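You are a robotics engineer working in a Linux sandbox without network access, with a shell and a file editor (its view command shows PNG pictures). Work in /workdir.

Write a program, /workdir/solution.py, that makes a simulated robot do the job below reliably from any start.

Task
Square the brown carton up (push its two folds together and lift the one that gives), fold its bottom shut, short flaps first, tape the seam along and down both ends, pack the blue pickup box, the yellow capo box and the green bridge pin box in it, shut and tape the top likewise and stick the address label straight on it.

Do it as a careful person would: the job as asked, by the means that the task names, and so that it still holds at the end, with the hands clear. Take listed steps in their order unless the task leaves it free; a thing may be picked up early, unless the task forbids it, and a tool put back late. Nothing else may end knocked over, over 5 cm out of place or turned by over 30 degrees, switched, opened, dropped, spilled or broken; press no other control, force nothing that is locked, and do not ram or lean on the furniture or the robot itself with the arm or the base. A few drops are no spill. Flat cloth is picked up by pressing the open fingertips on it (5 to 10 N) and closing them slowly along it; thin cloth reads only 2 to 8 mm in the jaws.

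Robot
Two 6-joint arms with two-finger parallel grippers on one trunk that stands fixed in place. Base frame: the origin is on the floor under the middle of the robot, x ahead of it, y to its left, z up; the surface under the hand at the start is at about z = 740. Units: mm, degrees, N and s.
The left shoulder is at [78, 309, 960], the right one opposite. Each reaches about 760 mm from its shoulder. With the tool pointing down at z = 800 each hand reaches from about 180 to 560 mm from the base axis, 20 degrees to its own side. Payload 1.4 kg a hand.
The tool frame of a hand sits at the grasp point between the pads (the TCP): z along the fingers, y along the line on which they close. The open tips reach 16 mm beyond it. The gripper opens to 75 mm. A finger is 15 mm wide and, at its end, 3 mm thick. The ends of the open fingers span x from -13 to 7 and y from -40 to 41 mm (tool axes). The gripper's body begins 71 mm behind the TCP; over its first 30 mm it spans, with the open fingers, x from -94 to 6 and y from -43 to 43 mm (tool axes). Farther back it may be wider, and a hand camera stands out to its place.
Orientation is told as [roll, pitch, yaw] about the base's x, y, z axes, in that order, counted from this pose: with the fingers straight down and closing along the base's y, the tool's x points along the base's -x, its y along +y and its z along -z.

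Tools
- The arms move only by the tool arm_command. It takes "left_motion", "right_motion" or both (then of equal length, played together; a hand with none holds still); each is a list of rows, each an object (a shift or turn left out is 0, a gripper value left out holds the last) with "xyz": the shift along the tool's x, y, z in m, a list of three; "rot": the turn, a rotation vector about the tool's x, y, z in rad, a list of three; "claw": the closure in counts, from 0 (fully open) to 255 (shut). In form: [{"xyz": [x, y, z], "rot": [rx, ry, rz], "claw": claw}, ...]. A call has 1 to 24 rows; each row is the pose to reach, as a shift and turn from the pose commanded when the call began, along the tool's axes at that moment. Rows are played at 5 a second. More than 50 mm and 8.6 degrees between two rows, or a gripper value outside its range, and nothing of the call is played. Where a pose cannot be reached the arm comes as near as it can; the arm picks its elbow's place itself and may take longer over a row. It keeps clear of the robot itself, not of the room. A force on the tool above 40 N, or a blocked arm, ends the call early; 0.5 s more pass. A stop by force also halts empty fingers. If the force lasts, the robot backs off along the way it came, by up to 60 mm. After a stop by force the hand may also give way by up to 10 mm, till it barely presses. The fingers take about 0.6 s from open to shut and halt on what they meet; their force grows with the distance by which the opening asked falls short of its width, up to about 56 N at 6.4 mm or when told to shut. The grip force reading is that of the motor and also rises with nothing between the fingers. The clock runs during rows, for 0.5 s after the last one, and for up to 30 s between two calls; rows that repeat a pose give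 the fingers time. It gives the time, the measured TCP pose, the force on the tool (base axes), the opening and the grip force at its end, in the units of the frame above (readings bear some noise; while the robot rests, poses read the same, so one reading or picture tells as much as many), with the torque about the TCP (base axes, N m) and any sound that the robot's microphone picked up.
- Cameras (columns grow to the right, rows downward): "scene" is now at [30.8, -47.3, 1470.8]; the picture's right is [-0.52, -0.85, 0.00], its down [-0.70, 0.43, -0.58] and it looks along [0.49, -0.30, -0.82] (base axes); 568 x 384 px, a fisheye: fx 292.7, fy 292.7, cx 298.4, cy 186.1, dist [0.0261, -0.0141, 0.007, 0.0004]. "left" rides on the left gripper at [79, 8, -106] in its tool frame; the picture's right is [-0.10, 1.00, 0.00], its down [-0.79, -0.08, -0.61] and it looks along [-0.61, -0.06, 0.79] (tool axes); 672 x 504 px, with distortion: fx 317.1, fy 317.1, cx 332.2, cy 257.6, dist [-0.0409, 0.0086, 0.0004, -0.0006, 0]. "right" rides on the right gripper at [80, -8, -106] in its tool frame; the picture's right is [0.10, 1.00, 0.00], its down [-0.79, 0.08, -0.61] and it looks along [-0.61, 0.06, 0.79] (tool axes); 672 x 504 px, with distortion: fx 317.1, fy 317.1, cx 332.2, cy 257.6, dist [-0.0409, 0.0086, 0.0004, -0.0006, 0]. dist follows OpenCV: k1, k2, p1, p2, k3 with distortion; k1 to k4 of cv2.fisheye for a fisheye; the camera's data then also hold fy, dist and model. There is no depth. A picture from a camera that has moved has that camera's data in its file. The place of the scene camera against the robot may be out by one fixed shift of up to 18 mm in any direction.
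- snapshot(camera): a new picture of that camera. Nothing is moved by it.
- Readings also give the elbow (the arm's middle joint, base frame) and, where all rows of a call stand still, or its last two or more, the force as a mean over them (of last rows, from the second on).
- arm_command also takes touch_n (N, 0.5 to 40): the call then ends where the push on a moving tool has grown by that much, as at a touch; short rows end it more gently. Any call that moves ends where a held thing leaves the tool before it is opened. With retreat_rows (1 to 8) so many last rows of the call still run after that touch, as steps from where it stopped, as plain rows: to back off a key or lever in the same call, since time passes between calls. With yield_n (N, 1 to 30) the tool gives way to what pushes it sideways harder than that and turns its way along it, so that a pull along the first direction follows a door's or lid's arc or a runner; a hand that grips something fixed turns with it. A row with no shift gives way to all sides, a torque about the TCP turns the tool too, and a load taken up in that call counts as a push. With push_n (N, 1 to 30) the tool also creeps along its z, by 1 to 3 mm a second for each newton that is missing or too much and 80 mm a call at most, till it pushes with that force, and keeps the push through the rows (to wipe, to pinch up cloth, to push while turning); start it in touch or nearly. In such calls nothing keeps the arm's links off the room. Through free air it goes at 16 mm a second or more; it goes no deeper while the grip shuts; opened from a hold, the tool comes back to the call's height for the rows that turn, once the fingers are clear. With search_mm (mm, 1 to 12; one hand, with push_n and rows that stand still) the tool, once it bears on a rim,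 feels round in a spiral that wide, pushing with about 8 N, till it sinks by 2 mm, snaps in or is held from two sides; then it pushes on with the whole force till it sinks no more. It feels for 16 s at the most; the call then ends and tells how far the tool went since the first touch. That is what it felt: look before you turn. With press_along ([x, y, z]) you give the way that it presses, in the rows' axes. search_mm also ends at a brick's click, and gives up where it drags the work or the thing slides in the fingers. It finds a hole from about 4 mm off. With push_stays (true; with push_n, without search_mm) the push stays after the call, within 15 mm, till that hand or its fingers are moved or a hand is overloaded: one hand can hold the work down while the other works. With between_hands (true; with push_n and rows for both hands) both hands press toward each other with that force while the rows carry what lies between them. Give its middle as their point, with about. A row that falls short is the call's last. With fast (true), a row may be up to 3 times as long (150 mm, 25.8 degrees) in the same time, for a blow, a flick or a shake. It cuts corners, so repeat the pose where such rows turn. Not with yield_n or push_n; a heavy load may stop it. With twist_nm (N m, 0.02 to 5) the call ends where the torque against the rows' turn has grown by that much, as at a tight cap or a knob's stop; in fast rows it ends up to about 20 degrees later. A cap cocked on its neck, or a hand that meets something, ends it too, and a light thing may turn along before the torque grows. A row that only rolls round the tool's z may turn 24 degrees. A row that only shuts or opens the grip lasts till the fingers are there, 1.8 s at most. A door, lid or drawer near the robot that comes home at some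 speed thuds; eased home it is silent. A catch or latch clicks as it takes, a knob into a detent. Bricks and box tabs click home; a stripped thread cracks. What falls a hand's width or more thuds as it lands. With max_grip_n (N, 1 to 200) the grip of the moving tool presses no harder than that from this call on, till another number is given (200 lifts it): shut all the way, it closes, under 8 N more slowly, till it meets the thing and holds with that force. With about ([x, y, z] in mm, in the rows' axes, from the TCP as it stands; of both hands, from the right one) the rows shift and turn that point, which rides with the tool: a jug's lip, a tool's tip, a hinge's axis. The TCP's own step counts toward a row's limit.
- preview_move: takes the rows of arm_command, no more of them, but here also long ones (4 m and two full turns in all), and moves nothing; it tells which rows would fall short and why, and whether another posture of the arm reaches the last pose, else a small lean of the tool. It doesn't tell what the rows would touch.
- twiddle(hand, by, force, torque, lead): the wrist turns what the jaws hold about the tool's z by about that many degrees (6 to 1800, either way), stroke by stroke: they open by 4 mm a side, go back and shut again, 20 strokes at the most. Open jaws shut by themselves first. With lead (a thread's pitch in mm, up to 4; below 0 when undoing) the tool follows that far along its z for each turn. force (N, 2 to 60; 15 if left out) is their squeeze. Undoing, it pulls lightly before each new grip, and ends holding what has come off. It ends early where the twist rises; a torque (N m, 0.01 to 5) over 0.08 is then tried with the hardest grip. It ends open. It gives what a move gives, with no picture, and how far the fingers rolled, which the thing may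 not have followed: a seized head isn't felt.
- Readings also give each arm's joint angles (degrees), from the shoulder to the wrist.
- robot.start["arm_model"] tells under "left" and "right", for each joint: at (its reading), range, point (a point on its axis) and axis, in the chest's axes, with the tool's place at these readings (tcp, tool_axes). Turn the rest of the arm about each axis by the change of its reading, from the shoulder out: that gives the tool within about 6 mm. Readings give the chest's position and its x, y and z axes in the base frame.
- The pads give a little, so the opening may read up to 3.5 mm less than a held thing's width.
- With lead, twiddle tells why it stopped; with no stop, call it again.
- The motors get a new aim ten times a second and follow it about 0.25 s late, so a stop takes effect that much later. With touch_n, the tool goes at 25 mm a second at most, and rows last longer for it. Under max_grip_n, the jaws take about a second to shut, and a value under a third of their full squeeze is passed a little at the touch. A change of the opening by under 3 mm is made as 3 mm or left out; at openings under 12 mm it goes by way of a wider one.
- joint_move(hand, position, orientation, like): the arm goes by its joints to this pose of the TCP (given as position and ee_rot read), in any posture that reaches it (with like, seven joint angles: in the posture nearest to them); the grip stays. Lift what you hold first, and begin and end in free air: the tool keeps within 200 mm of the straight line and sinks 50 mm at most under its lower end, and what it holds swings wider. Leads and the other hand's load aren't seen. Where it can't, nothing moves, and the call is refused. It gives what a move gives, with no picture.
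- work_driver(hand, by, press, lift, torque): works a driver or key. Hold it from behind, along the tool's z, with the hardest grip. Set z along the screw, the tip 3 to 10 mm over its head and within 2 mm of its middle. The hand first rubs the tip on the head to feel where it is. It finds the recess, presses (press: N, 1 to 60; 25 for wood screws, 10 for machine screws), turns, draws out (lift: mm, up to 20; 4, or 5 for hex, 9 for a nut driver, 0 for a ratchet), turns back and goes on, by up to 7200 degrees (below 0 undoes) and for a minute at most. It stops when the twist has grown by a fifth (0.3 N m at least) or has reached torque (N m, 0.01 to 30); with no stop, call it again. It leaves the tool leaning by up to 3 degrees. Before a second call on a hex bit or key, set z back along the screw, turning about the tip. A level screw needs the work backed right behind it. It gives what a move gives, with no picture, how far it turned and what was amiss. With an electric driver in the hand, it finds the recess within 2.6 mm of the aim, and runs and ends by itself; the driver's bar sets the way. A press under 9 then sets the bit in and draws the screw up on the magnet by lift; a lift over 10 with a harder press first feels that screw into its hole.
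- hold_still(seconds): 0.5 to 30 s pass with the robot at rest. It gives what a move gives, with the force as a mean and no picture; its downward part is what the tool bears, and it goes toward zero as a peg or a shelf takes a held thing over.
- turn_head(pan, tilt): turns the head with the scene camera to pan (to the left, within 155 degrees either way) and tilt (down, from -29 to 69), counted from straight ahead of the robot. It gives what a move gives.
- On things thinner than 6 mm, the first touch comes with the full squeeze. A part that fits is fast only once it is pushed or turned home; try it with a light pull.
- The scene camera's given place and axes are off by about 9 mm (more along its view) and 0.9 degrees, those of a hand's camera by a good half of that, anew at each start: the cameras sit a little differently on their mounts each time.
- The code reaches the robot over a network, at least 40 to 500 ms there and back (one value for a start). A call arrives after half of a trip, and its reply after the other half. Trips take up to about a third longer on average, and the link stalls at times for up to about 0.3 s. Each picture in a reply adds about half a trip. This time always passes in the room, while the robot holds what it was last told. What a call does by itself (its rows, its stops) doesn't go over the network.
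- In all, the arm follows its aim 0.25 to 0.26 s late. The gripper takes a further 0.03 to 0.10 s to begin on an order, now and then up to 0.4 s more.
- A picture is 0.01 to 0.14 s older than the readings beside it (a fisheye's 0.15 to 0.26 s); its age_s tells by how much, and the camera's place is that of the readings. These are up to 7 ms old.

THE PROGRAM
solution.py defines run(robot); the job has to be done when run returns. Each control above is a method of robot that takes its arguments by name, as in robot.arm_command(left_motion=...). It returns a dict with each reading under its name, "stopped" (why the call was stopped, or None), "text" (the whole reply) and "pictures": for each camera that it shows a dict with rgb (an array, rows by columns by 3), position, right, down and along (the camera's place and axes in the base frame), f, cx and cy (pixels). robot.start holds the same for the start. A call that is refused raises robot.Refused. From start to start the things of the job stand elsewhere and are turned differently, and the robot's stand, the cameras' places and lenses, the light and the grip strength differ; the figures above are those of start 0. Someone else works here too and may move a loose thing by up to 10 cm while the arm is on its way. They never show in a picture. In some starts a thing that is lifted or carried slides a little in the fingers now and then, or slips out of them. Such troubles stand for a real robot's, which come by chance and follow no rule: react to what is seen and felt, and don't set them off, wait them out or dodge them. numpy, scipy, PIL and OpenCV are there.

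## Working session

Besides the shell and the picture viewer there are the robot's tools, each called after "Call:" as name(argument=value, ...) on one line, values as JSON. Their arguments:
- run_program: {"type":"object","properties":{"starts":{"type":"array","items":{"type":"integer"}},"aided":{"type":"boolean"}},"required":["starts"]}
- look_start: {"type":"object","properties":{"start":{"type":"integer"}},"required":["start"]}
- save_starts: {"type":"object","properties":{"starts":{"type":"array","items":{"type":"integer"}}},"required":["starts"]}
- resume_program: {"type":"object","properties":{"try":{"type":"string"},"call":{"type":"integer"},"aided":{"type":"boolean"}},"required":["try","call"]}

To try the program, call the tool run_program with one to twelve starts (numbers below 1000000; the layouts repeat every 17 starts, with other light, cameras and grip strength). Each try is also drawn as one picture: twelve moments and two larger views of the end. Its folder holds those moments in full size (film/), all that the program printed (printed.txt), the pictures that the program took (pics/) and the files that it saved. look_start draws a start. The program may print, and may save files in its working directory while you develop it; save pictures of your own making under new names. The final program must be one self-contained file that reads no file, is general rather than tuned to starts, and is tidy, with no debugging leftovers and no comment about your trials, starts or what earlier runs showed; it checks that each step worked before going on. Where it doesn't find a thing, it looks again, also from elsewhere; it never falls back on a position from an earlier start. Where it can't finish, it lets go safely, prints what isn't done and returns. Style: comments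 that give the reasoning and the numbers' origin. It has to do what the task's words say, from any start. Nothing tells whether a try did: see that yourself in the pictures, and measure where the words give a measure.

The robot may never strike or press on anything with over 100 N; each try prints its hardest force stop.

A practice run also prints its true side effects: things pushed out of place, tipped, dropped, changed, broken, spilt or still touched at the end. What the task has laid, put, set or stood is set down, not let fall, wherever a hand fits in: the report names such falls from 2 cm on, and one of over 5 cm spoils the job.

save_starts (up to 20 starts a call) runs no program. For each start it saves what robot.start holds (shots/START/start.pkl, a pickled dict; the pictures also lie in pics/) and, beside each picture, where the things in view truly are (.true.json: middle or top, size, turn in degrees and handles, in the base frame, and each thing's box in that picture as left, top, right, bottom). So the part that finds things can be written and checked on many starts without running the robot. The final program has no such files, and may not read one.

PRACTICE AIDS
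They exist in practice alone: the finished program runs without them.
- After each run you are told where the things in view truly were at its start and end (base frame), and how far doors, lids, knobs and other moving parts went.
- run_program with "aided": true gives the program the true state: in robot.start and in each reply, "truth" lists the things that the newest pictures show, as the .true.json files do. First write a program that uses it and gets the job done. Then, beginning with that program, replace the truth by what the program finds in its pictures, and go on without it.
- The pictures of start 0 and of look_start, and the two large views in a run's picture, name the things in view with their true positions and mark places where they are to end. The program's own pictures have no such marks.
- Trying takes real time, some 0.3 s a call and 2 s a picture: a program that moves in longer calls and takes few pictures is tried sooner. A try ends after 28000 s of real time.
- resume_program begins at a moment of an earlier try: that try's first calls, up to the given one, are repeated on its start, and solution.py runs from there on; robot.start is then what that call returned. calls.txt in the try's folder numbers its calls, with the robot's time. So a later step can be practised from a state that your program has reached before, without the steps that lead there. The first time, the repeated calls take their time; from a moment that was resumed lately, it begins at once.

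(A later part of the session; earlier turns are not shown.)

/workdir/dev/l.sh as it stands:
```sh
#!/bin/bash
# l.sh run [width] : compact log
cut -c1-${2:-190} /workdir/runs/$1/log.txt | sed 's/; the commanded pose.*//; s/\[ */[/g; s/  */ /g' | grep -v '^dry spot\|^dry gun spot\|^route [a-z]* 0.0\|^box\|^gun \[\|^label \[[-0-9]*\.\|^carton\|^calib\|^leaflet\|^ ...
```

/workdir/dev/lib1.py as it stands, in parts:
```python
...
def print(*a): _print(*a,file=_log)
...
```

```bash
cd /workdir && cat src/c_plan.py; sed -n 95,374p src/a_core.py
```

```text
# ------------------------------------------------------ keeping clear of things

class Block:
    """A box-shaped piece of the room."""

    def __init__(self, centre, R, size):
        self.p, self.R, self.half = np.array(centre, float), R, np.array(size, float) / 2

    def at(self, x=0.0, y=0.0, z=0.0):
        return self.p + self.R @ [x, y, z]

    def skin(self):
        """Its corners, and the middles of its edges and faces."""
        return self.p + (np.sign(BALL) * self.half) @ self.R.T


ROOM = [Block([600, 0, TABLE - 200], np.eye(3), [2000, 3000, 400]),     # the table's plane
        Block([20, 0, 790], np.eye(3), [254, 760, 204]),                # the deck that bears the arms
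        Block([0, 0, 1000], np.eye(3), [90, 150, 1000])]                # the head's mast
DECK = ROOM[1]
LENS = 20       # the radius of a hand's camera


def hand_shape(width):
    """Balls (x, y, z, radius) in the tool frame that stand for the fingers, palm, motor and camera."""
    balls = []
    for side in (1, -1):
        end, root = finger_points(width, side).reshape(2, 4, 3)
        for t in (0, 0.15, 0.33, 0.55, 0.78, 1):
            corners = end + t * (root - end)
            balls += [[*p, 0] for p in corners]
            if t > 0.3:
                balls += [[*(corners[0] + corners[2]) / 2, 0], [*(corners[1] + corners[3]) / 2, 0]]
    balls += [[x, y, -82, 14] for x in (-82, -44, -6) for y in (-33, 0, 33)]
    balls += [[-44, 0, z, 34] for z in (-115, -140)] + [[5, 0, -140, 10], [30, 0, -132, 10], [55, 0, -124, 10], [84, 0, -116, LENS]]
    return np.array(balls, float)


class Shape:
    """An arm with its hand at one opening and what it carries (balls in the tool frame)."""

    def __init__(self, arm, width, load=None):
        self.arm, self.balls = arm, hand_shape(width)
        # The fingertips may touch; farther back, more room is wanted, up to 12 mm.
        self.want = np.clip(0.2 * (TIP - self.balls[:, 2]) - 3, -3, 12)
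        if load is not None:
            self.balls, self.want = np.vstack([self.balls, load]), np.r_[self.want, np.zeros(len(load))]
        self.want = np.r_[self.want, [5] * 12]      # for the wrist and the forearm

    def spheres(self, pose, as_told=False):
        """Middles and radii of the balls of the hand, its load, the wrist and the forearm, and their room to the other arm.

        as_told gives them as the robot itself reckons them: at the commanded pose, and uncalibrated. It keeps
        its wrists and forearms 4 cm from the other arm. A true forearm is that much wider than its tube, too;
        and by the elbow, it stands out by 95 mm on its inner side.
        """
        q = self.arm.joints_for(pose)
        if as_told:
            joints, along, pose = self.arm.chain(q + self.arm.wind_up(pose, q))
        else:
            joints, along, _ = self.arm.chain(q + self.arm.offset)
            joints = joints + self.arm.shift
        elbow, wrist, swivel = joints[2:5]
        back = -self.arm.side * along[4]        # the side on which the swivel's motor stands out
        tube = turn(atan2d(FOREARM[2], FOREARM[0]) * along[3]) @ unit(wrist - elbow)
        bulge = (elbow + wrist - 225 * tube) / 2 + 70 * along[3] * np.sign(along[3, 1]) * self.arm.side
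        limb = np.array([[*swivel, 36], [*swivel + 45 * back, 36], [*swivel + 72 * back, 38], [*wrist, 40],
                         [*(wrist + swivel) / 2 + 25 * back, 36], [*wrist - 45 * tube, 35],
                         *([*wrist - mm * tube, 35] for mm in (90, 135, 180, 225)), [*elbow, 44], [*bulge, 25]])
        return (np.vstack([pose.p + self.balls[:, :3] @ pose.R.T, limb[:, :3]]), np.r_[self.balls[:, 3], limb[:, 3]],
                np.repeat((-np.inf, 40, 40, -np.inf) if as_told else (6, 6, 48, 12), (len(self.balls), 6, 5, 1)))


class Obstacles:
    """Blocks to keep clear of, and the other arm: its shape, followed by one or more poses."""

    def __init__(self, blocks, other=None):
        self.p, self.R, self.half = stacked(ROOM + list(blocks))
        self.other = other and {told: [np.concatenate(part) for part in zip(*(other[0].spheres(pose, told) for pose in other[1:]))]
                                for told in (False, True)}

    def gaps(self, points, which=slice(None)):
        """How far each point is from each block (the table comes first); below 0 within."""
        out = abs((points - self.p[which, None]) @ self.R[which]) - self.half[which, None]
        return np.linalg.norm(np.maximum(out, 0), axis=2) + np.minimum(out.max(2), 0)

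    def spare(self, shape, pose):
        """Millimetres of room beyond what is wanted, where it is least."""
        def to_other(points, radii, room, as_told):
            if not self.other:
                return np.inf
            middles, sizes, its_room = self.other[as_told]
            return (cdist(points, middles) - sizes - np.maximum(room[:, None], its_room)).min(1) - radii

        true, told = shape.spheres(pose), shape.spheres(pose, True)
        gap = np.minimum(self.gaps(true[0]).min(0) - true[1], to_other(*true, False)) - shape.want
        # The robot itself keeps its commanded poses off its deck, the camera and the fingers by wider margins.
        # As it breaks off a move that comes nearer, a lack of that room counts threefold.
        deck = (self.gaps(told[0], slice(1, 2))[0] - told[1] - np.select([told[1] == LENS, told[1] == 0], [28, 19], 13)).min()
        return min(gap.min(), deck, 3 * deck, np.min(to_other(*told, True)))


def room_between(some, others):
    """The least distance between two sets of blocks, as far as their skin points tell."""
    return min(Obstacles(a).gaps(np.vstack([block.skin() for block in b]), slice(len(ROOM), None)).min()
               for a, b in ((some, others), (others, some)))


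def ease(shape, stations, at_least=-np.inf):
    """How well an arm does at (pose, obstacles) stations: below 0 it can't, and 1 is ample."""
    worst = 1.0
    for pose, obstacles in stations:
        room = shape.arm.room(pose)
        worst = min(worst, room / 12, room / 2)
        if worst > at_least:
            # Since the fingertips touch, 3 mm to spare is the most that a working pose can have.
            worst = min(worst, obstacles.spare(shape, pose) / 6 + 0.6)
        if worst <= at_least:
            break
    return worst


def easiest(options):
    """Of (cost, shape, stations, answer) options, the one whose ease less its cost is greatest: its ease and answer."""
    score, best = -np.inf, (-np.inf, None)
    for cost, shape, stations, answer in sorted(options, key=lambda option: option[0]):
        if 1 - cost <= score:
            break
        found = ease(shape, stations, score + cost)
        if found - cost > score:
            score, best = found - cost, (found, answer)
            DEV.best = shape, stations, answer  #dev
    return best


def best_of(options, what, least=-0.5):
    found, answer = easiest(options)
    DEV.chose(what, found, 0)  #dev
    if found < least:
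        raise Unreachable(f"no way to {what}")
    return answer


def route(shape, obstacles, first, last, preferred=()):
    """Rows for a free way between two poses: the first clear one of the preferred lists of stops, else the shortest one found."""
    arm, chance = shape.arm, np.random.default_rng(0)
    a, b = arm.joints_for(first), arm.joints_for(last)
    ends = [min(obstacles.spare(shape, pose), 14) - 1 for pose in (first, last)]

    def stop(end, t, wide):
        """A posture near one end, or on the way, and higher up."""
        pose = arm.pose_at(a + t * (b - a)) if end is None else end
        lift = chance.uniform(0, 1.5) * Z - chance.uniform(0, 1) * pose.R[:, 2] + chance.normal(0, 0.3, 3)
        q = arm.joints_for(pose.shifted(wide * lift))
        return np.clip(q + chance.normal(0, wide / 25, 6), JOINT_LOW + 8, JOINT_HIGH - 8)

    ways = [[a, b]]
    for wide in np.repeat([50, 90, 140, 200], 25):
        ways += [[a, stop(None, chance.uniform(0.2, 0.8), wide), b], [a, stop(first, 0, wide), stop(last, 1, wide), b]]
    ways.sort(key=lambda way: np.linalg.norm(np.diff(way, axis=0) * [2, 2, 2, 1, 1, 0.5], axis=1).sum())
    ways = [[a, *map(arm.joints_for, stops), b] for stops in preferred] + ways
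    best, pace = (-np.inf, None), 0.7 if arm.weight else 1.0        # a heavy load goes gently
    for way in ways:
        poses = [first] + [Pose(at.p, at.R, last.force, last.moment) for at in map(arm.pose_at, way[1:-1])] + [last]
        rows, worst = [row for p, q in zip(poses, poses[1:]) for row in arm.swing(p, q, pace)], 0.0
        for row in rows[len(rows) // 2:] + rows[:len(rows) // 2]:
            # Near its ends a way can't have more room than they have.
            want = min(14, *(end + (0.15 - min(end, 0) / 60) * np.linalg.norm(row.p - pose.p)
                             for end, pose in zip(ends, (first, last))))
            worst = min(worst, obstacles.spare(shape, row) - want)
            if worst <= best[0]:
                break
        if worst > best[0]:
            best = (worst, rows)
        if worst == 0:
            break
    DEV.note('route', arm.name, round(best[0], 1), len(best[1]), np.round(ends), [round(obstacles.spare(shape, r)) for r in best[1]] if min(ends) < -6 else '')  #dev
    if best[0] < -22:
        raise Trouble(f"no free way for the {arm.name} arm")
    return best[1]
JOINT_LOW = np.array([-148, -88, 20, -88, 2, -118.0])      # the elbow is straight at 14 degrees, and hard to steer there
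JOINT_HIGH = np.array([173, 118, 175, 88, 178, 118.0])
STRETCH = 515.5     # from the shoulder to the wrist, with the elbow at 20 degrees
# The joints are springs (N m/rad: torque read over lag) with dry friction, which leaves
# each of them short of its aim by this many degrees.
JOINT_SPRING = np.array([80, 80, 80, 10, 10, 10.0])
JOINT_STICK = np.array([0.2, 0.62, 0.56, 0.42, 0.48, 0.36])
MOST_LEAD = 96.0    # an arm that stays about 113 mm short of its command counts as blocked; friction adds 10
TIP = 16.0          # the fingertips reach so far beyond the TCP
OPEN = 75.0


class Pose:
    """A place of the tool, with what it is to exert there: a force (N) and a moment (N m)."""

    def __init__(self, p, R, force=NONE, moment=NONE):
        self.p, self.R = np.array(p, float), R
        self.force, self.moment = np.array(force, float), np.array(moment, float)

    def shifted(self, by):
        return Pose(self.p + by, self.R, self.force, self.moment)

    def pushing(self, force, at=None):
        """The same place with one more force, which acts at the given point."""
        lever = NONE if at is None else (at - self.p) / 1000
        return Pose(self.p, self.R, self.force + force, self.moment + np.cross(lever, force))

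    def toward(self, other, t):
        R = self.R @ turn(t * turn_of(self.R.T @ other.R))
        return Pose(self.p + t * (other.p - self.p), R, self.force + t * (other.force - self.force),
                    self.moment + t * (other.moment - self.moment))

    def apart(self, other):
        return np.linalg.norm(other.p - self.p), np.linalg.norm(turn_of(self.R.T @ other.R))


def tip_at(point, R):
    return Pose(point - TIP * R[:, 2], R)


class Arm:
    """One arm: its geometry, its errors as calibrated, and what it was last told."""

    def __init__(self, name):
        self.name, self.side = name, 1 if name == "right" else -1
        self.base = np.array([60.0, -300 * self.side, 960])
        self.offset, self.shift = np.zeros(6), np.zeros(3)      # true = read + these
        self.camera = None                  # the hand camera's place and axes in the tool frame
        self.q = self.width = None          # joints and opening as read
        self.told = None                    # the commanded pose, from which the rows count
        self.goal = None                    # where the tool is meant to be, truly
        self.heading, self.trim = np.zeros(6), np.zeros(6)
        self.load = None                    # balls (x, y, z, radius) round what the hand carries
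        self.weight, self.weight_at = 0.0, NONE     # its weight (N), and where that acts, in the tool frame

    def chain(self, q):
        """Points on the six joint axes, the axes, and the tool's pose, for ideal joints."""
        R = rot_z(self.side * q[0])
        points, along = [self.base, self.base + 20 * R[:, 0]], [self.side * Z, R[:, 1]]
        for angle, link in ((q[1], UPPER_ARM * Z), (q[2] - 90, FOREARM), (q[3], WRIST_LINK * X)):
            R = R @ rot_y(angle)
            points.append(points[-1] + R @ link)
            along.append(R[:, 1])
        along[-1] = -self.side * R[:, 2]
        R = R @ rot_z(-self.side * (q[4] - 90))
        points.append(points[-1])
        along.append(self.side * R[:, 0])
        R = R @ rot_x(self.side * q[5]) @ TOOL_IN_WRIST
        return np.array(points), np.array(along), Pose(points[-1] + R @ WRIST_TO_TCP, R)

    def solve(self, p, R):
        """Ideal joints for a pose, elbow up. For each 4 mm that it is out of reach, the elbow is a degree past its limit."""
        wrist = p - R @ WRIST_TO_TCP - self.base
        yaw = atan2d(wrist[1], wrist[0])
        M = rot_z(-yaw) @ R @ TOOL_IN_WRIST.T
        swing, dip = np.degrees(np.arcsin(np.clip(M[1, 0], -1, 1))), atan2d(-M[2, 0], M[0, 0])
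        M = rot_z(-swing) @ rot_y(-dip) @ M
        out = np.hypot(wrist[0], wrist[1]) - 20 - WRIST_LINK * cosd(dip)
        up = wrist[2] + WRIST_LINK * sind(dip)
        span, rise = np.clip(np.hypot(out, up), 20, STRETCH), atan2d(up, out)
        shoulder = 90 - rise - np.degrees(np.arccos((UPPER_ARM ** 2 + span ** 2 - FOREARM @ FOREARM) / (2 * UPPER_ARM * span)))
        forearm = atan2d(FOREARM[2], FOREARM[0]) - atan2d(span * sind(rise) - UPPER_ARM * cosd(shoulder),
                                                          span * cosd(rise) - UPPER_ARM * sind(shoulder))
        return np.array([self.side * yaw, shoulder, forearm - shoulder + 90 - (np.hypot(out, up) - span) / 4, dip - forearm,
                         90 - self.side * swing, self.side * atan2d(M[2, 1], M[1, 1])])

    def pose_at(self, q):
        """The tool's true pose where the joints read q."""
        return self.chain(q + self.offset)[2].shifted(self.shift)

    def joints_for(self, pose):
        """What the joints read when the tool is truly at this pose."""
        return self.solve(pose.p - self.shift, pose.R) - self.offset

    @property
    def pose(self):
        return self.pose_at(self.q)

    def jacobian(self, q):
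        points, along, tool = self.chain(q)
        return np.hstack([np.cross(along, (tool.p - points) / 1000), along]).T

    def wind_up(self, pose, q):
        """How far the joints must be told beyond q for their springs to bear the load and exert the pose's push."""
        if self.weight:
            pose = pose.pushing(self.weight * Z, pose.p + pose.R @ self.weight_at)
        if not (pose.force.any() or pose.moment.any()):
            return np.zeros(6)
        jacobian = self.jacobian(q)
        wound = jacobian.T @ np.r_[pose.force, pose.moment] / JOINT_SPRING
        return np.degrees(wound) * min(1, MOST_LEAD / (1e-9 + 1000 * np.linalg.norm(jacobian[:3] @ wound)))

    def lead(self, pose):
        """How many millimetres the command for a pose lies beyond it."""
        q = self.joints_for(pose)
        return self.pose_at(q + self.wind_up(pose, q)).apart(pose)[0]

    def force_at(self, point):
        """The force that the tool exerts at a point, from how far the joints lag behind their command."""
        idle = self.wind_up(self.pose, self.q)
        lag = self.solve(self.told.p, self.told.R) - self.q - JOINT_STICK * self.heading - self.trim - idle
        per_newton = np.column_stack([self.wind_up(self.pose.pushing(axis, point), self.q) - idle for axis in np.eye(3)])
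        return np.linalg.lstsq(per_newton / JOINT_STICK[:, None], lag / JOINT_STICK, rcond=None)[0]

    def room(self, pose):
        """Degrees left to the nearest joint limit, at the pose and at the command for it; or millimetres to full stretch."""
        q = self.joints_for(pose)
        both = np.array([q, q + self.wind_up(pose, q)])
        reach = STRETCH * (1 - cosd((max(both[:, 2].min(), JOINT_LOW[2]) - 14) / 2) / cosd(3))
        return min((both - JOINT_LOW).min(), (JOINT_HIGH - both).min(), reach)

    def command_for(self, pose):
        """The pose to command so that the tool comes to this one, with its load and friction."""
        q = self.joints_for(pose)
        step = q - self.joints_for(self.goal)
        self.heading = np.clip(self.heading + step / 0.15, -1, 1)
        self.goal = pose
        q = q + self.wind_up(pose, q) + JOINT_STICK * self.heading + self.trim
        return self.chain(np.clip(q, JOINT_LOW + 0.3, JOINT_HIGH - 0.3))[2]

    def line(self, poses, speed, spin=35.0):
        """Rows from the present goal straight through the poses, at so many mm and degrees a second."""
        rows, last = [], self.goal
        for pose in poses:
            mm, degrees = last.apart(pose)
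            newtons = np.linalg.norm(pose.force - last.force)
            n = int(np.ceil(max(5 * mm / speed, 5 * degrees / spin, newtons / 2.5, 1e-6)))
            rows += [last.toward(pose, (i + 1) / n) for i in range(n)]
            last = pose
        return rows

    def swing(self, first, last, pace=1.0):
        """Rows from one pose to another with all joints turning evenly; at full pace, they are 38 mm and 7 degrees long."""
        a, b = self.joints_for(first), self.joints_for(last)
        probe = [self.pose_at(a + (b - a) * t) for t in np.linspace(0, 1, 9)]
        gaps = np.array([p.apart(q) for p, q in zip(probe, probe[1:])]).max(0)
        n = int(np.ceil(8 * max(gaps[0] / 38, gaps[1] / 7, 1e-6) / pace))
        rows = []
        for t in np.arange(1, n + 1) / n:
            at, load = self.pose_at(a + (b - a) * t), first.toward(last, t)
            rows.append(Pose(at.p, at.R, load.force, load.moment))
        return rows


def claw(width):
    return int(np.clip(round(255 * (1 - width / OPEN)), 0, 255))


class Body:
    """The robot, moved in true poses."""

    def __init__(self, robot):
        self.robot = robot
        self.left, self.right = self.arms = Arm("left"), Arm("right")
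        self.head = (NONE, np.eye(3))       # the scene camera's error, in its own axes
        self.greys = {}                     # each camera's colour cast and brightness
        self.heard = []
        self.take(robot.start)
        self.start_afresh()
        self.adrift = False                 # whether the commanded poses are known only roughly

    def take(self, reply):
        self.reply = reply
        for arm in self.arms:
            read = Pose(reply[arm.name + "_position"], rpy(*reply[arm.name + "_ee_rot"]))
            arm.q, arm.width = arm.solve(read.p, read.R), reply[arm.name + "_grip_width"]
        for line in reply["text"].splitlines():
            if line.startswith("heard: "):
                self.heard += line[7:].split(", ")

    def start_afresh(self):
        """At the start and after any stop, both arms count their rows from where they are read."""
        self.adrift = True
        for arm in self.arms:
            arm.told, arm.goal = arm.chain(arm.q)[2], arm.pose
            arm.heading, arm.trim = np.zeros(6), np.zeros(6)

    def pin_down(self):
        """Makes the commanded poses certain again by giving them outright; for hands in free air."""
        for arm in self.arms if self.adrift else ():
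            position, angles = self.reply[arm.name + "_position"], self.reply[arm.name + "_ee_rot"]
            self.take(self.robot.joint_move(hand=arm.name, position=list(position), orientation=list(angles),
                                            like=list(self.reply[arm.name + "_joint angles"])))
            DEV.note('pinned', arm.name, arm.told.p - position, arm.chain(arm.q)[2].p - position)  #dev
            arm.told, arm.goal = Pose(position, rpy(*angles)), arm.pose
        self.adrift = False

    def play(self, paths, widths=None, **options):
        """Plays a list of poses for each arm, together."""
        for arm, path in paths.items():
            if min(arm.room(pose) for pose in path) < -2:
                DEV.note('dry', 'unreachable', [(i, len(path), p.p, arm.joints_for(p).round()) for i, p in enumerate(path) if arm.room(p) < -2][::3])  #dev
                raise Unreachable(f"the {arm.name} arm cannot reach")
        aims = [{arm: arm.command_for(path[min(i, len(path) - 1)]) for arm, path in paths.items()}
                for i in range(max(map(len, paths.values())))]
        while aims:
            aims = self.send(aims, widths or {}, options)

    def send(self, aims, widths, options):
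        """Makes one call toward the aims, which are poses to command, and returns those that are left."""
        rows = [{arm: arm.told for arm in aims[0]}]
        while aims and len(rows) <= 24:
            mm, degrees = np.max([rows[-1][arm].apart(aim) for arm, aim in aims[0].items()], 0)
            parts = int(max(mm / 48, degrees / 8.3)) + 1        # a row may be 50 mm and 8.6 degrees
            rows.append({arm: rows[-1][arm].toward(aim, 1 / parts) for arm, aim in aims[0].items()})
            aims = aims[parts == 1:]
        motions = {arm.name + "_motion": [{"xyz": (start.R.T @ (row[arm].p - start.p) / 1000).tolist(),
                                           "rot": np.radians(turn_of(start.R.T @ row[arm].R)).tolist(),
                                           **({"claw": claw(widths[arm])} if arm in widths else {})} for row in rows[1:]]
                   for arm, start in rows[0].items()}
        self.take(self.robot.arm_command(**motions, **options))
        stopped = self.reply["stopped"]
        short = {hand: (int(row), float(mm), float(degrees)) for hand, row, mm, degrees in re.findall(
            r"(\w+) hand out of reach.*?\(row (\d+):.*?short by ([\d.]+) mm and ([\d.]+)", self.reply["text"])}
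        last = min((row for row, *_ in short.values()), default=len(rows) - 1)     # a row that falls short ends the call
        for arm, pose in rows[last].items():
            before, (_, *lacking) = rows[last - 1][arm], short.get(arm.name, (0, 0, 0))
            arm.told = pose.toward(before, min(1, max(lacking / np.maximum(pose.apart(before), 1))))
        DEV.moved(self, rows[0])  #dev
        if stopped and "left the tool" in stopped and all(arm.load is None for arm in rows[0]):
            # A flap has slid from between the fingers, which does no harm.
            wanted, self.adrift = {arm: arm.told for arm in self.arms}, True
            for arm in self.arms:
                arm.told = arm.chain(arm.q)[2]
            return [wanted] + [{**wanted, **aim} for aim in aims]
        if stopped or short:
            told = [arm.told for arm in self.arms]
            self.start_afresh()
            if not stopped:
                self.left.told, self.right.told = told
            raise Trouble(stopped or "an arm fell short")
        return aims

    def move(self, goals, speed=150.0, spin=35.0, widths=None, **options):
        """Moves arms in straight lines, each to a pose or through a list of them."""
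        paths = {arm: arm.line(goal if isinstance(goal, list) else [goal], speed, spin)
                 for arm, goal in goals.items()}
        self.play(paths, widths, **options)

    def settle(self, *arms, within=1.2):
        """Takes out what the joints still lack of their goals; for tools that touch nothing."""
        for attempt in range(5):
            off = [arm for arm in arms if max(np.array(arm.pose.apart(arm.goal)) * [1, 2]) > within]
            if not off:
                break
            for arm in off if attempt else ():      # the first time, they may only be late
                error = arm.joints_for(arm.goal) - arm.q
                worth = abs(error) > 0.08
                # A joint that overshot has to cross its whole friction band first.
                arm.trim += worth * error * np.where(error * arm.heading > 0, 1.0, 0.4)
                arm.heading = np.where(worth, np.sign(error), arm.heading)
            self.play({arm: [arm.goal] * 2 for arm in off})

    def grip(self, widths, **options):
        self.play({arm: [arm.goal] * 4 for arm in widths}, widths, **options)

    def look(self, camera):
        picture = self.robot.snapshot(camera=camera)
        DEV.looked(self, camera, picture)  #dev
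        return View(picture["pictures"][camera], self, camera)
```

```bash
cd /workdir && cat > tmp/firstleg.py <<'EOF'
import glob,re,sys
rows=[]
for f in sorted(glob.glob('runs/1[01][0-9]_start*/log.txt')):
    if int(f[5:8])<104: continue
    for l in open(f):
        if l.startswith('==') and 'tape the' in l and 'place' not in l: which=l.split('tape the ')[1].split()[0]
        if ' close ' in l: pos=re.search(r'close (\[.*?\] y-?\d+)',l).group(1)
        m=re.search(r'shut l err (\[.*?\]) F \[(.*?)\]',l)
        if m: F=int(m.group(2).split()[2])
        m=re.search(r'roll \[-144 -5 6\] err (\[.*?\]).* L (\[.*?\])',l)
        if m: rows.append((which,F,f.split('/')[1],pos,m.group(1),m.group(2)))
for r in sorted(rows):
    if r[1]>-12 or int(r[4][1:].split()[0])>4: print(*r)
print(len(rows))
EOF
python3 tmp/firstleg.py; awk '$1>=306 && $1<=319' runs/118_start145/trace.txt | cut -c1-230; dev/l.sh 118_start145 170 | grep -n '^==\|survey\|TROUBLE' | head -40; grep -n "FOR_TAPE\|FOR_SHORT\|FOR_LONG" src/*.py | head
```

```text
bottom -13 112_start89 [432 -185 866] y-58 [6 -3 -3] [-3 4 -3]
bottom -12 118_start140 [413 -194 866] y-62 [5 -2 -2] [2 0 -4]
bottom -11 104_start46 [426 -224 867] y-58 [4 -3 -1] [-1 0 -4]
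bottom -11 105_start60 [374 -288 868] y-71 [4 -1 -2] [-3 3 -4]
bottom -11 106_start52 [411 -236 867] y-61 [3 0 -2] [-2 0 -4]
bottom -11 106_start59 [384 -268 868] y-68 [3 -3 -3] [-4 3 -5]
bottom -11 107_start55 [421 -226 866] y-59 [3 -1 -3] [-4 2 -4]
bottom -11 112_start82 [423 -224 869] y-59 [4 -1 -1] [-3 0 -4]
bottom -11 117_start113 [422 -224 869] y-59 [4 -2 -2] [-4 0 -5]
bottom -10 104_start43 [369 -285 868] y-73 [4 -1 -3] [-1 1 -4]
bottom -10 106_start77 [375 -290 868] y-71 [4 -2 -3] [-4 2 -4]
bottom -10 118_start144 [396 -253 868] y-64 [3 -2 -2] [0 -2 -5]
bottom -10 118_start145 [358 -304 869] y-75 [44 -9 -4] [-2 -2 -4]
bottom -9 118_start145 [357 -307 869] y-77 [43 -8 -3] [-2 -1 -3]
bottom -9 118_start145 [360 -305 869] y-73 [44 -6 -2] [-4 -4 -4]
bottom -8 118_start145 [357 -311 869] y-76 [51 -6 -1] [-3 0 -3]
bottom -8 118_start145 [358 -306 870] y-73 [41 -8 -3] [-1 -4 -4]
top -12 112_start89 [421 -201 793] y-58 [5 -1 -3] [-5 2 -5]
top -11 104_start38 [427 -218 792] y-57 [4 -1 0] [-2 -1 -6]
top -9 104_start43 [372 -319 795] y-75 [3 -1 -2] [-6 1 -4]
109
307 l tip [343 -246 1003] err [-1 0 -10] 1d want [0 0 0] F [-1 2 2] read [3 -4 0] w74 lag13 |
308 l tip [343 -246 1003] err [-2 0 -11] 1d want [0 0 0] F [-1 2 2] read [2 -2 1] w74 lag14 |
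309 l tip [343 -246 1003] err [0 0 -1] 0d want [0 0 0] F [0 0 0] read [0 0 0] w74 lag17 |
310 l tip [343 -246 970] err [1 -2 5] 1d want [0 0 0] F [0 0 -1] read [1 -2 0] w74 lag6 |
311 l tip [343 -246 953] err [-1 -2 3] 1d want [0 -1 -5] F [0 -1 -6] read [0 -1 6] w62 lag47 |
312 l tip [343 -246 941] err [-4 1 1] 1d want [0 -1 -8] F [1 -2 -9] read [-1 0 7] w44 lag78 |
313 l tip [343 -246 931] err [-4 2 -5] 1d want [0 -2 -12] F [1 -1 -10] read [0 0 9] w28 lag89 |
314 l tip [343 -246 928] err [-4 2 -3] 1d want [1 -2 -14] F [1 -2 -10] read [0 0 9] w18 lag91 |
315 r tip [427 -476 1048] err [0 0 0] 0d want [0 0 0] F [0 0 0] read [1 -1 -3] w22 lag25 |
317 r tip [425 -466 1048] err [0 0 1] 0d want [-1 2 0] F [-2 3 -2] read [1 -4 -3] w22 lag20 |
318 r tip [425 -467 1086] err [-7 19 -14] 9d want [-2 6 0] F [-5 4 1] read [1 -3 -4] w22 lag32 | l tip [343 -246 928] err [-2 -2 -4] 1d want [1 -4 -14] F [1 -1 -10] read [0 0 8] w18 lag92 |
319 r tip [415 -431 1126] err [-1 0 0] 0d want [0 0 0] F [0 0 0] read [0 0 -4] w22 lag24 | l tip [343 -246 928] err [-2 -1 -3] 1d want [1 -2 -14] F [0 0 -9] read [0 0 9] w18 lag92 |
1:survey dz 8.0 front 133.0 border 160.0 leaflet [560 -207 873] gun [533 -604 771] label [534 84 816] ['blue pickup box', 'yellow capo box', 'green bridge pin box']
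4:== 48 move the gun for the bottom #1 (160 s)
8:== 66 square the carton up #1 (184 s)
19:== 101 turn the carton from 0 to 270 degrees #1 (229 s)
25:== 119 turn the carton from 0 to 270 degrees #2 (262 s)
30:== 142 fold the right bottom flap #1 (301 s)
40:== 171 fold the left bottom flap #1 (350 s)
52:== 209 crease the left bottom flap #1 (407 s)
56:== 222 crease the right bottom flap #1 (424 s)
61:== 238 fold the back bottom flap #1 (445 s)
65:== 257 fold the front bottom flap #1 (474 s)
69:== 279 tape the bottom #1 (510 s)
88:325 TROUBLE the roller does not find the carton
93:== 354 place the carton to tape the bottom #1 (607 s)
96:== 373 tape the bottom #2 (631 s)
115:421 TROUBLE the roller does not find the carton
121:== 450 place the carton to tape the bottom #2 (729 s)
124:== 467 tape the bottom #3 (755 s)
168:== 577 tape the bottom #4 (921 s)
170:577 TROUBLE no way to tape the carton
172:== 591 place the carton to tape the bottom #3 (943 s)
175:== 611 tape the bottom #5 (973 s)
194:655 TROUBLE the roller does not find the carton
200:== 685 tape the bottom #6 (1074 s)
202:685 TROUBLE no way to tape the carton
204:== 698 place the carton to tape the bottom #4 (1094 s)
207:== 717 tape the bottom #7 (1124 s)
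226:767 TROUBLE the roller does not find the carton
231:== 796 place the carton to tape the bottom #5 (1248 s)
src/f_carton.py:7:FOR_SHORT_FLAPS = (-180, -165, -130), (-88, -88, -86)
src/f_carton.py:8:FOR_LONG_FLAPS = (-260, -240, -210), (-90, -88, -84)
src/f_carton.py:10:FOR_TAPE = (-320, -230, -180), (-77, -60, -55)
src/f_carton.py:212:        return self.spot(carton, *(FOR_PACKING if self.taped else FOR_SHORT_FLAPS))
src/f_carton.py:331:        goal = self.spot(self.carton, *FOR_SHORT_FLAPS)
src/f_carton.py:435:        return self.spot(carton, *FOR_LONG_FLAPS, hardship, without)
src/g_tape.py:259:        return self.spot(carton, *FOR_TAPE, hardship, without)
src/i_run.py:27:        there = self.spot(self.carton.folded(90).placed(0, 0, 0, BOTTOM_UP), *FOR_SHORT_FLAPS, without=BOXES)
src/i_run.py:100:            yield name, self.tries[name] < 2 and crowded, lambda: self.place(self.spot(carton, *FOR_SHORT_FLAPS))
```

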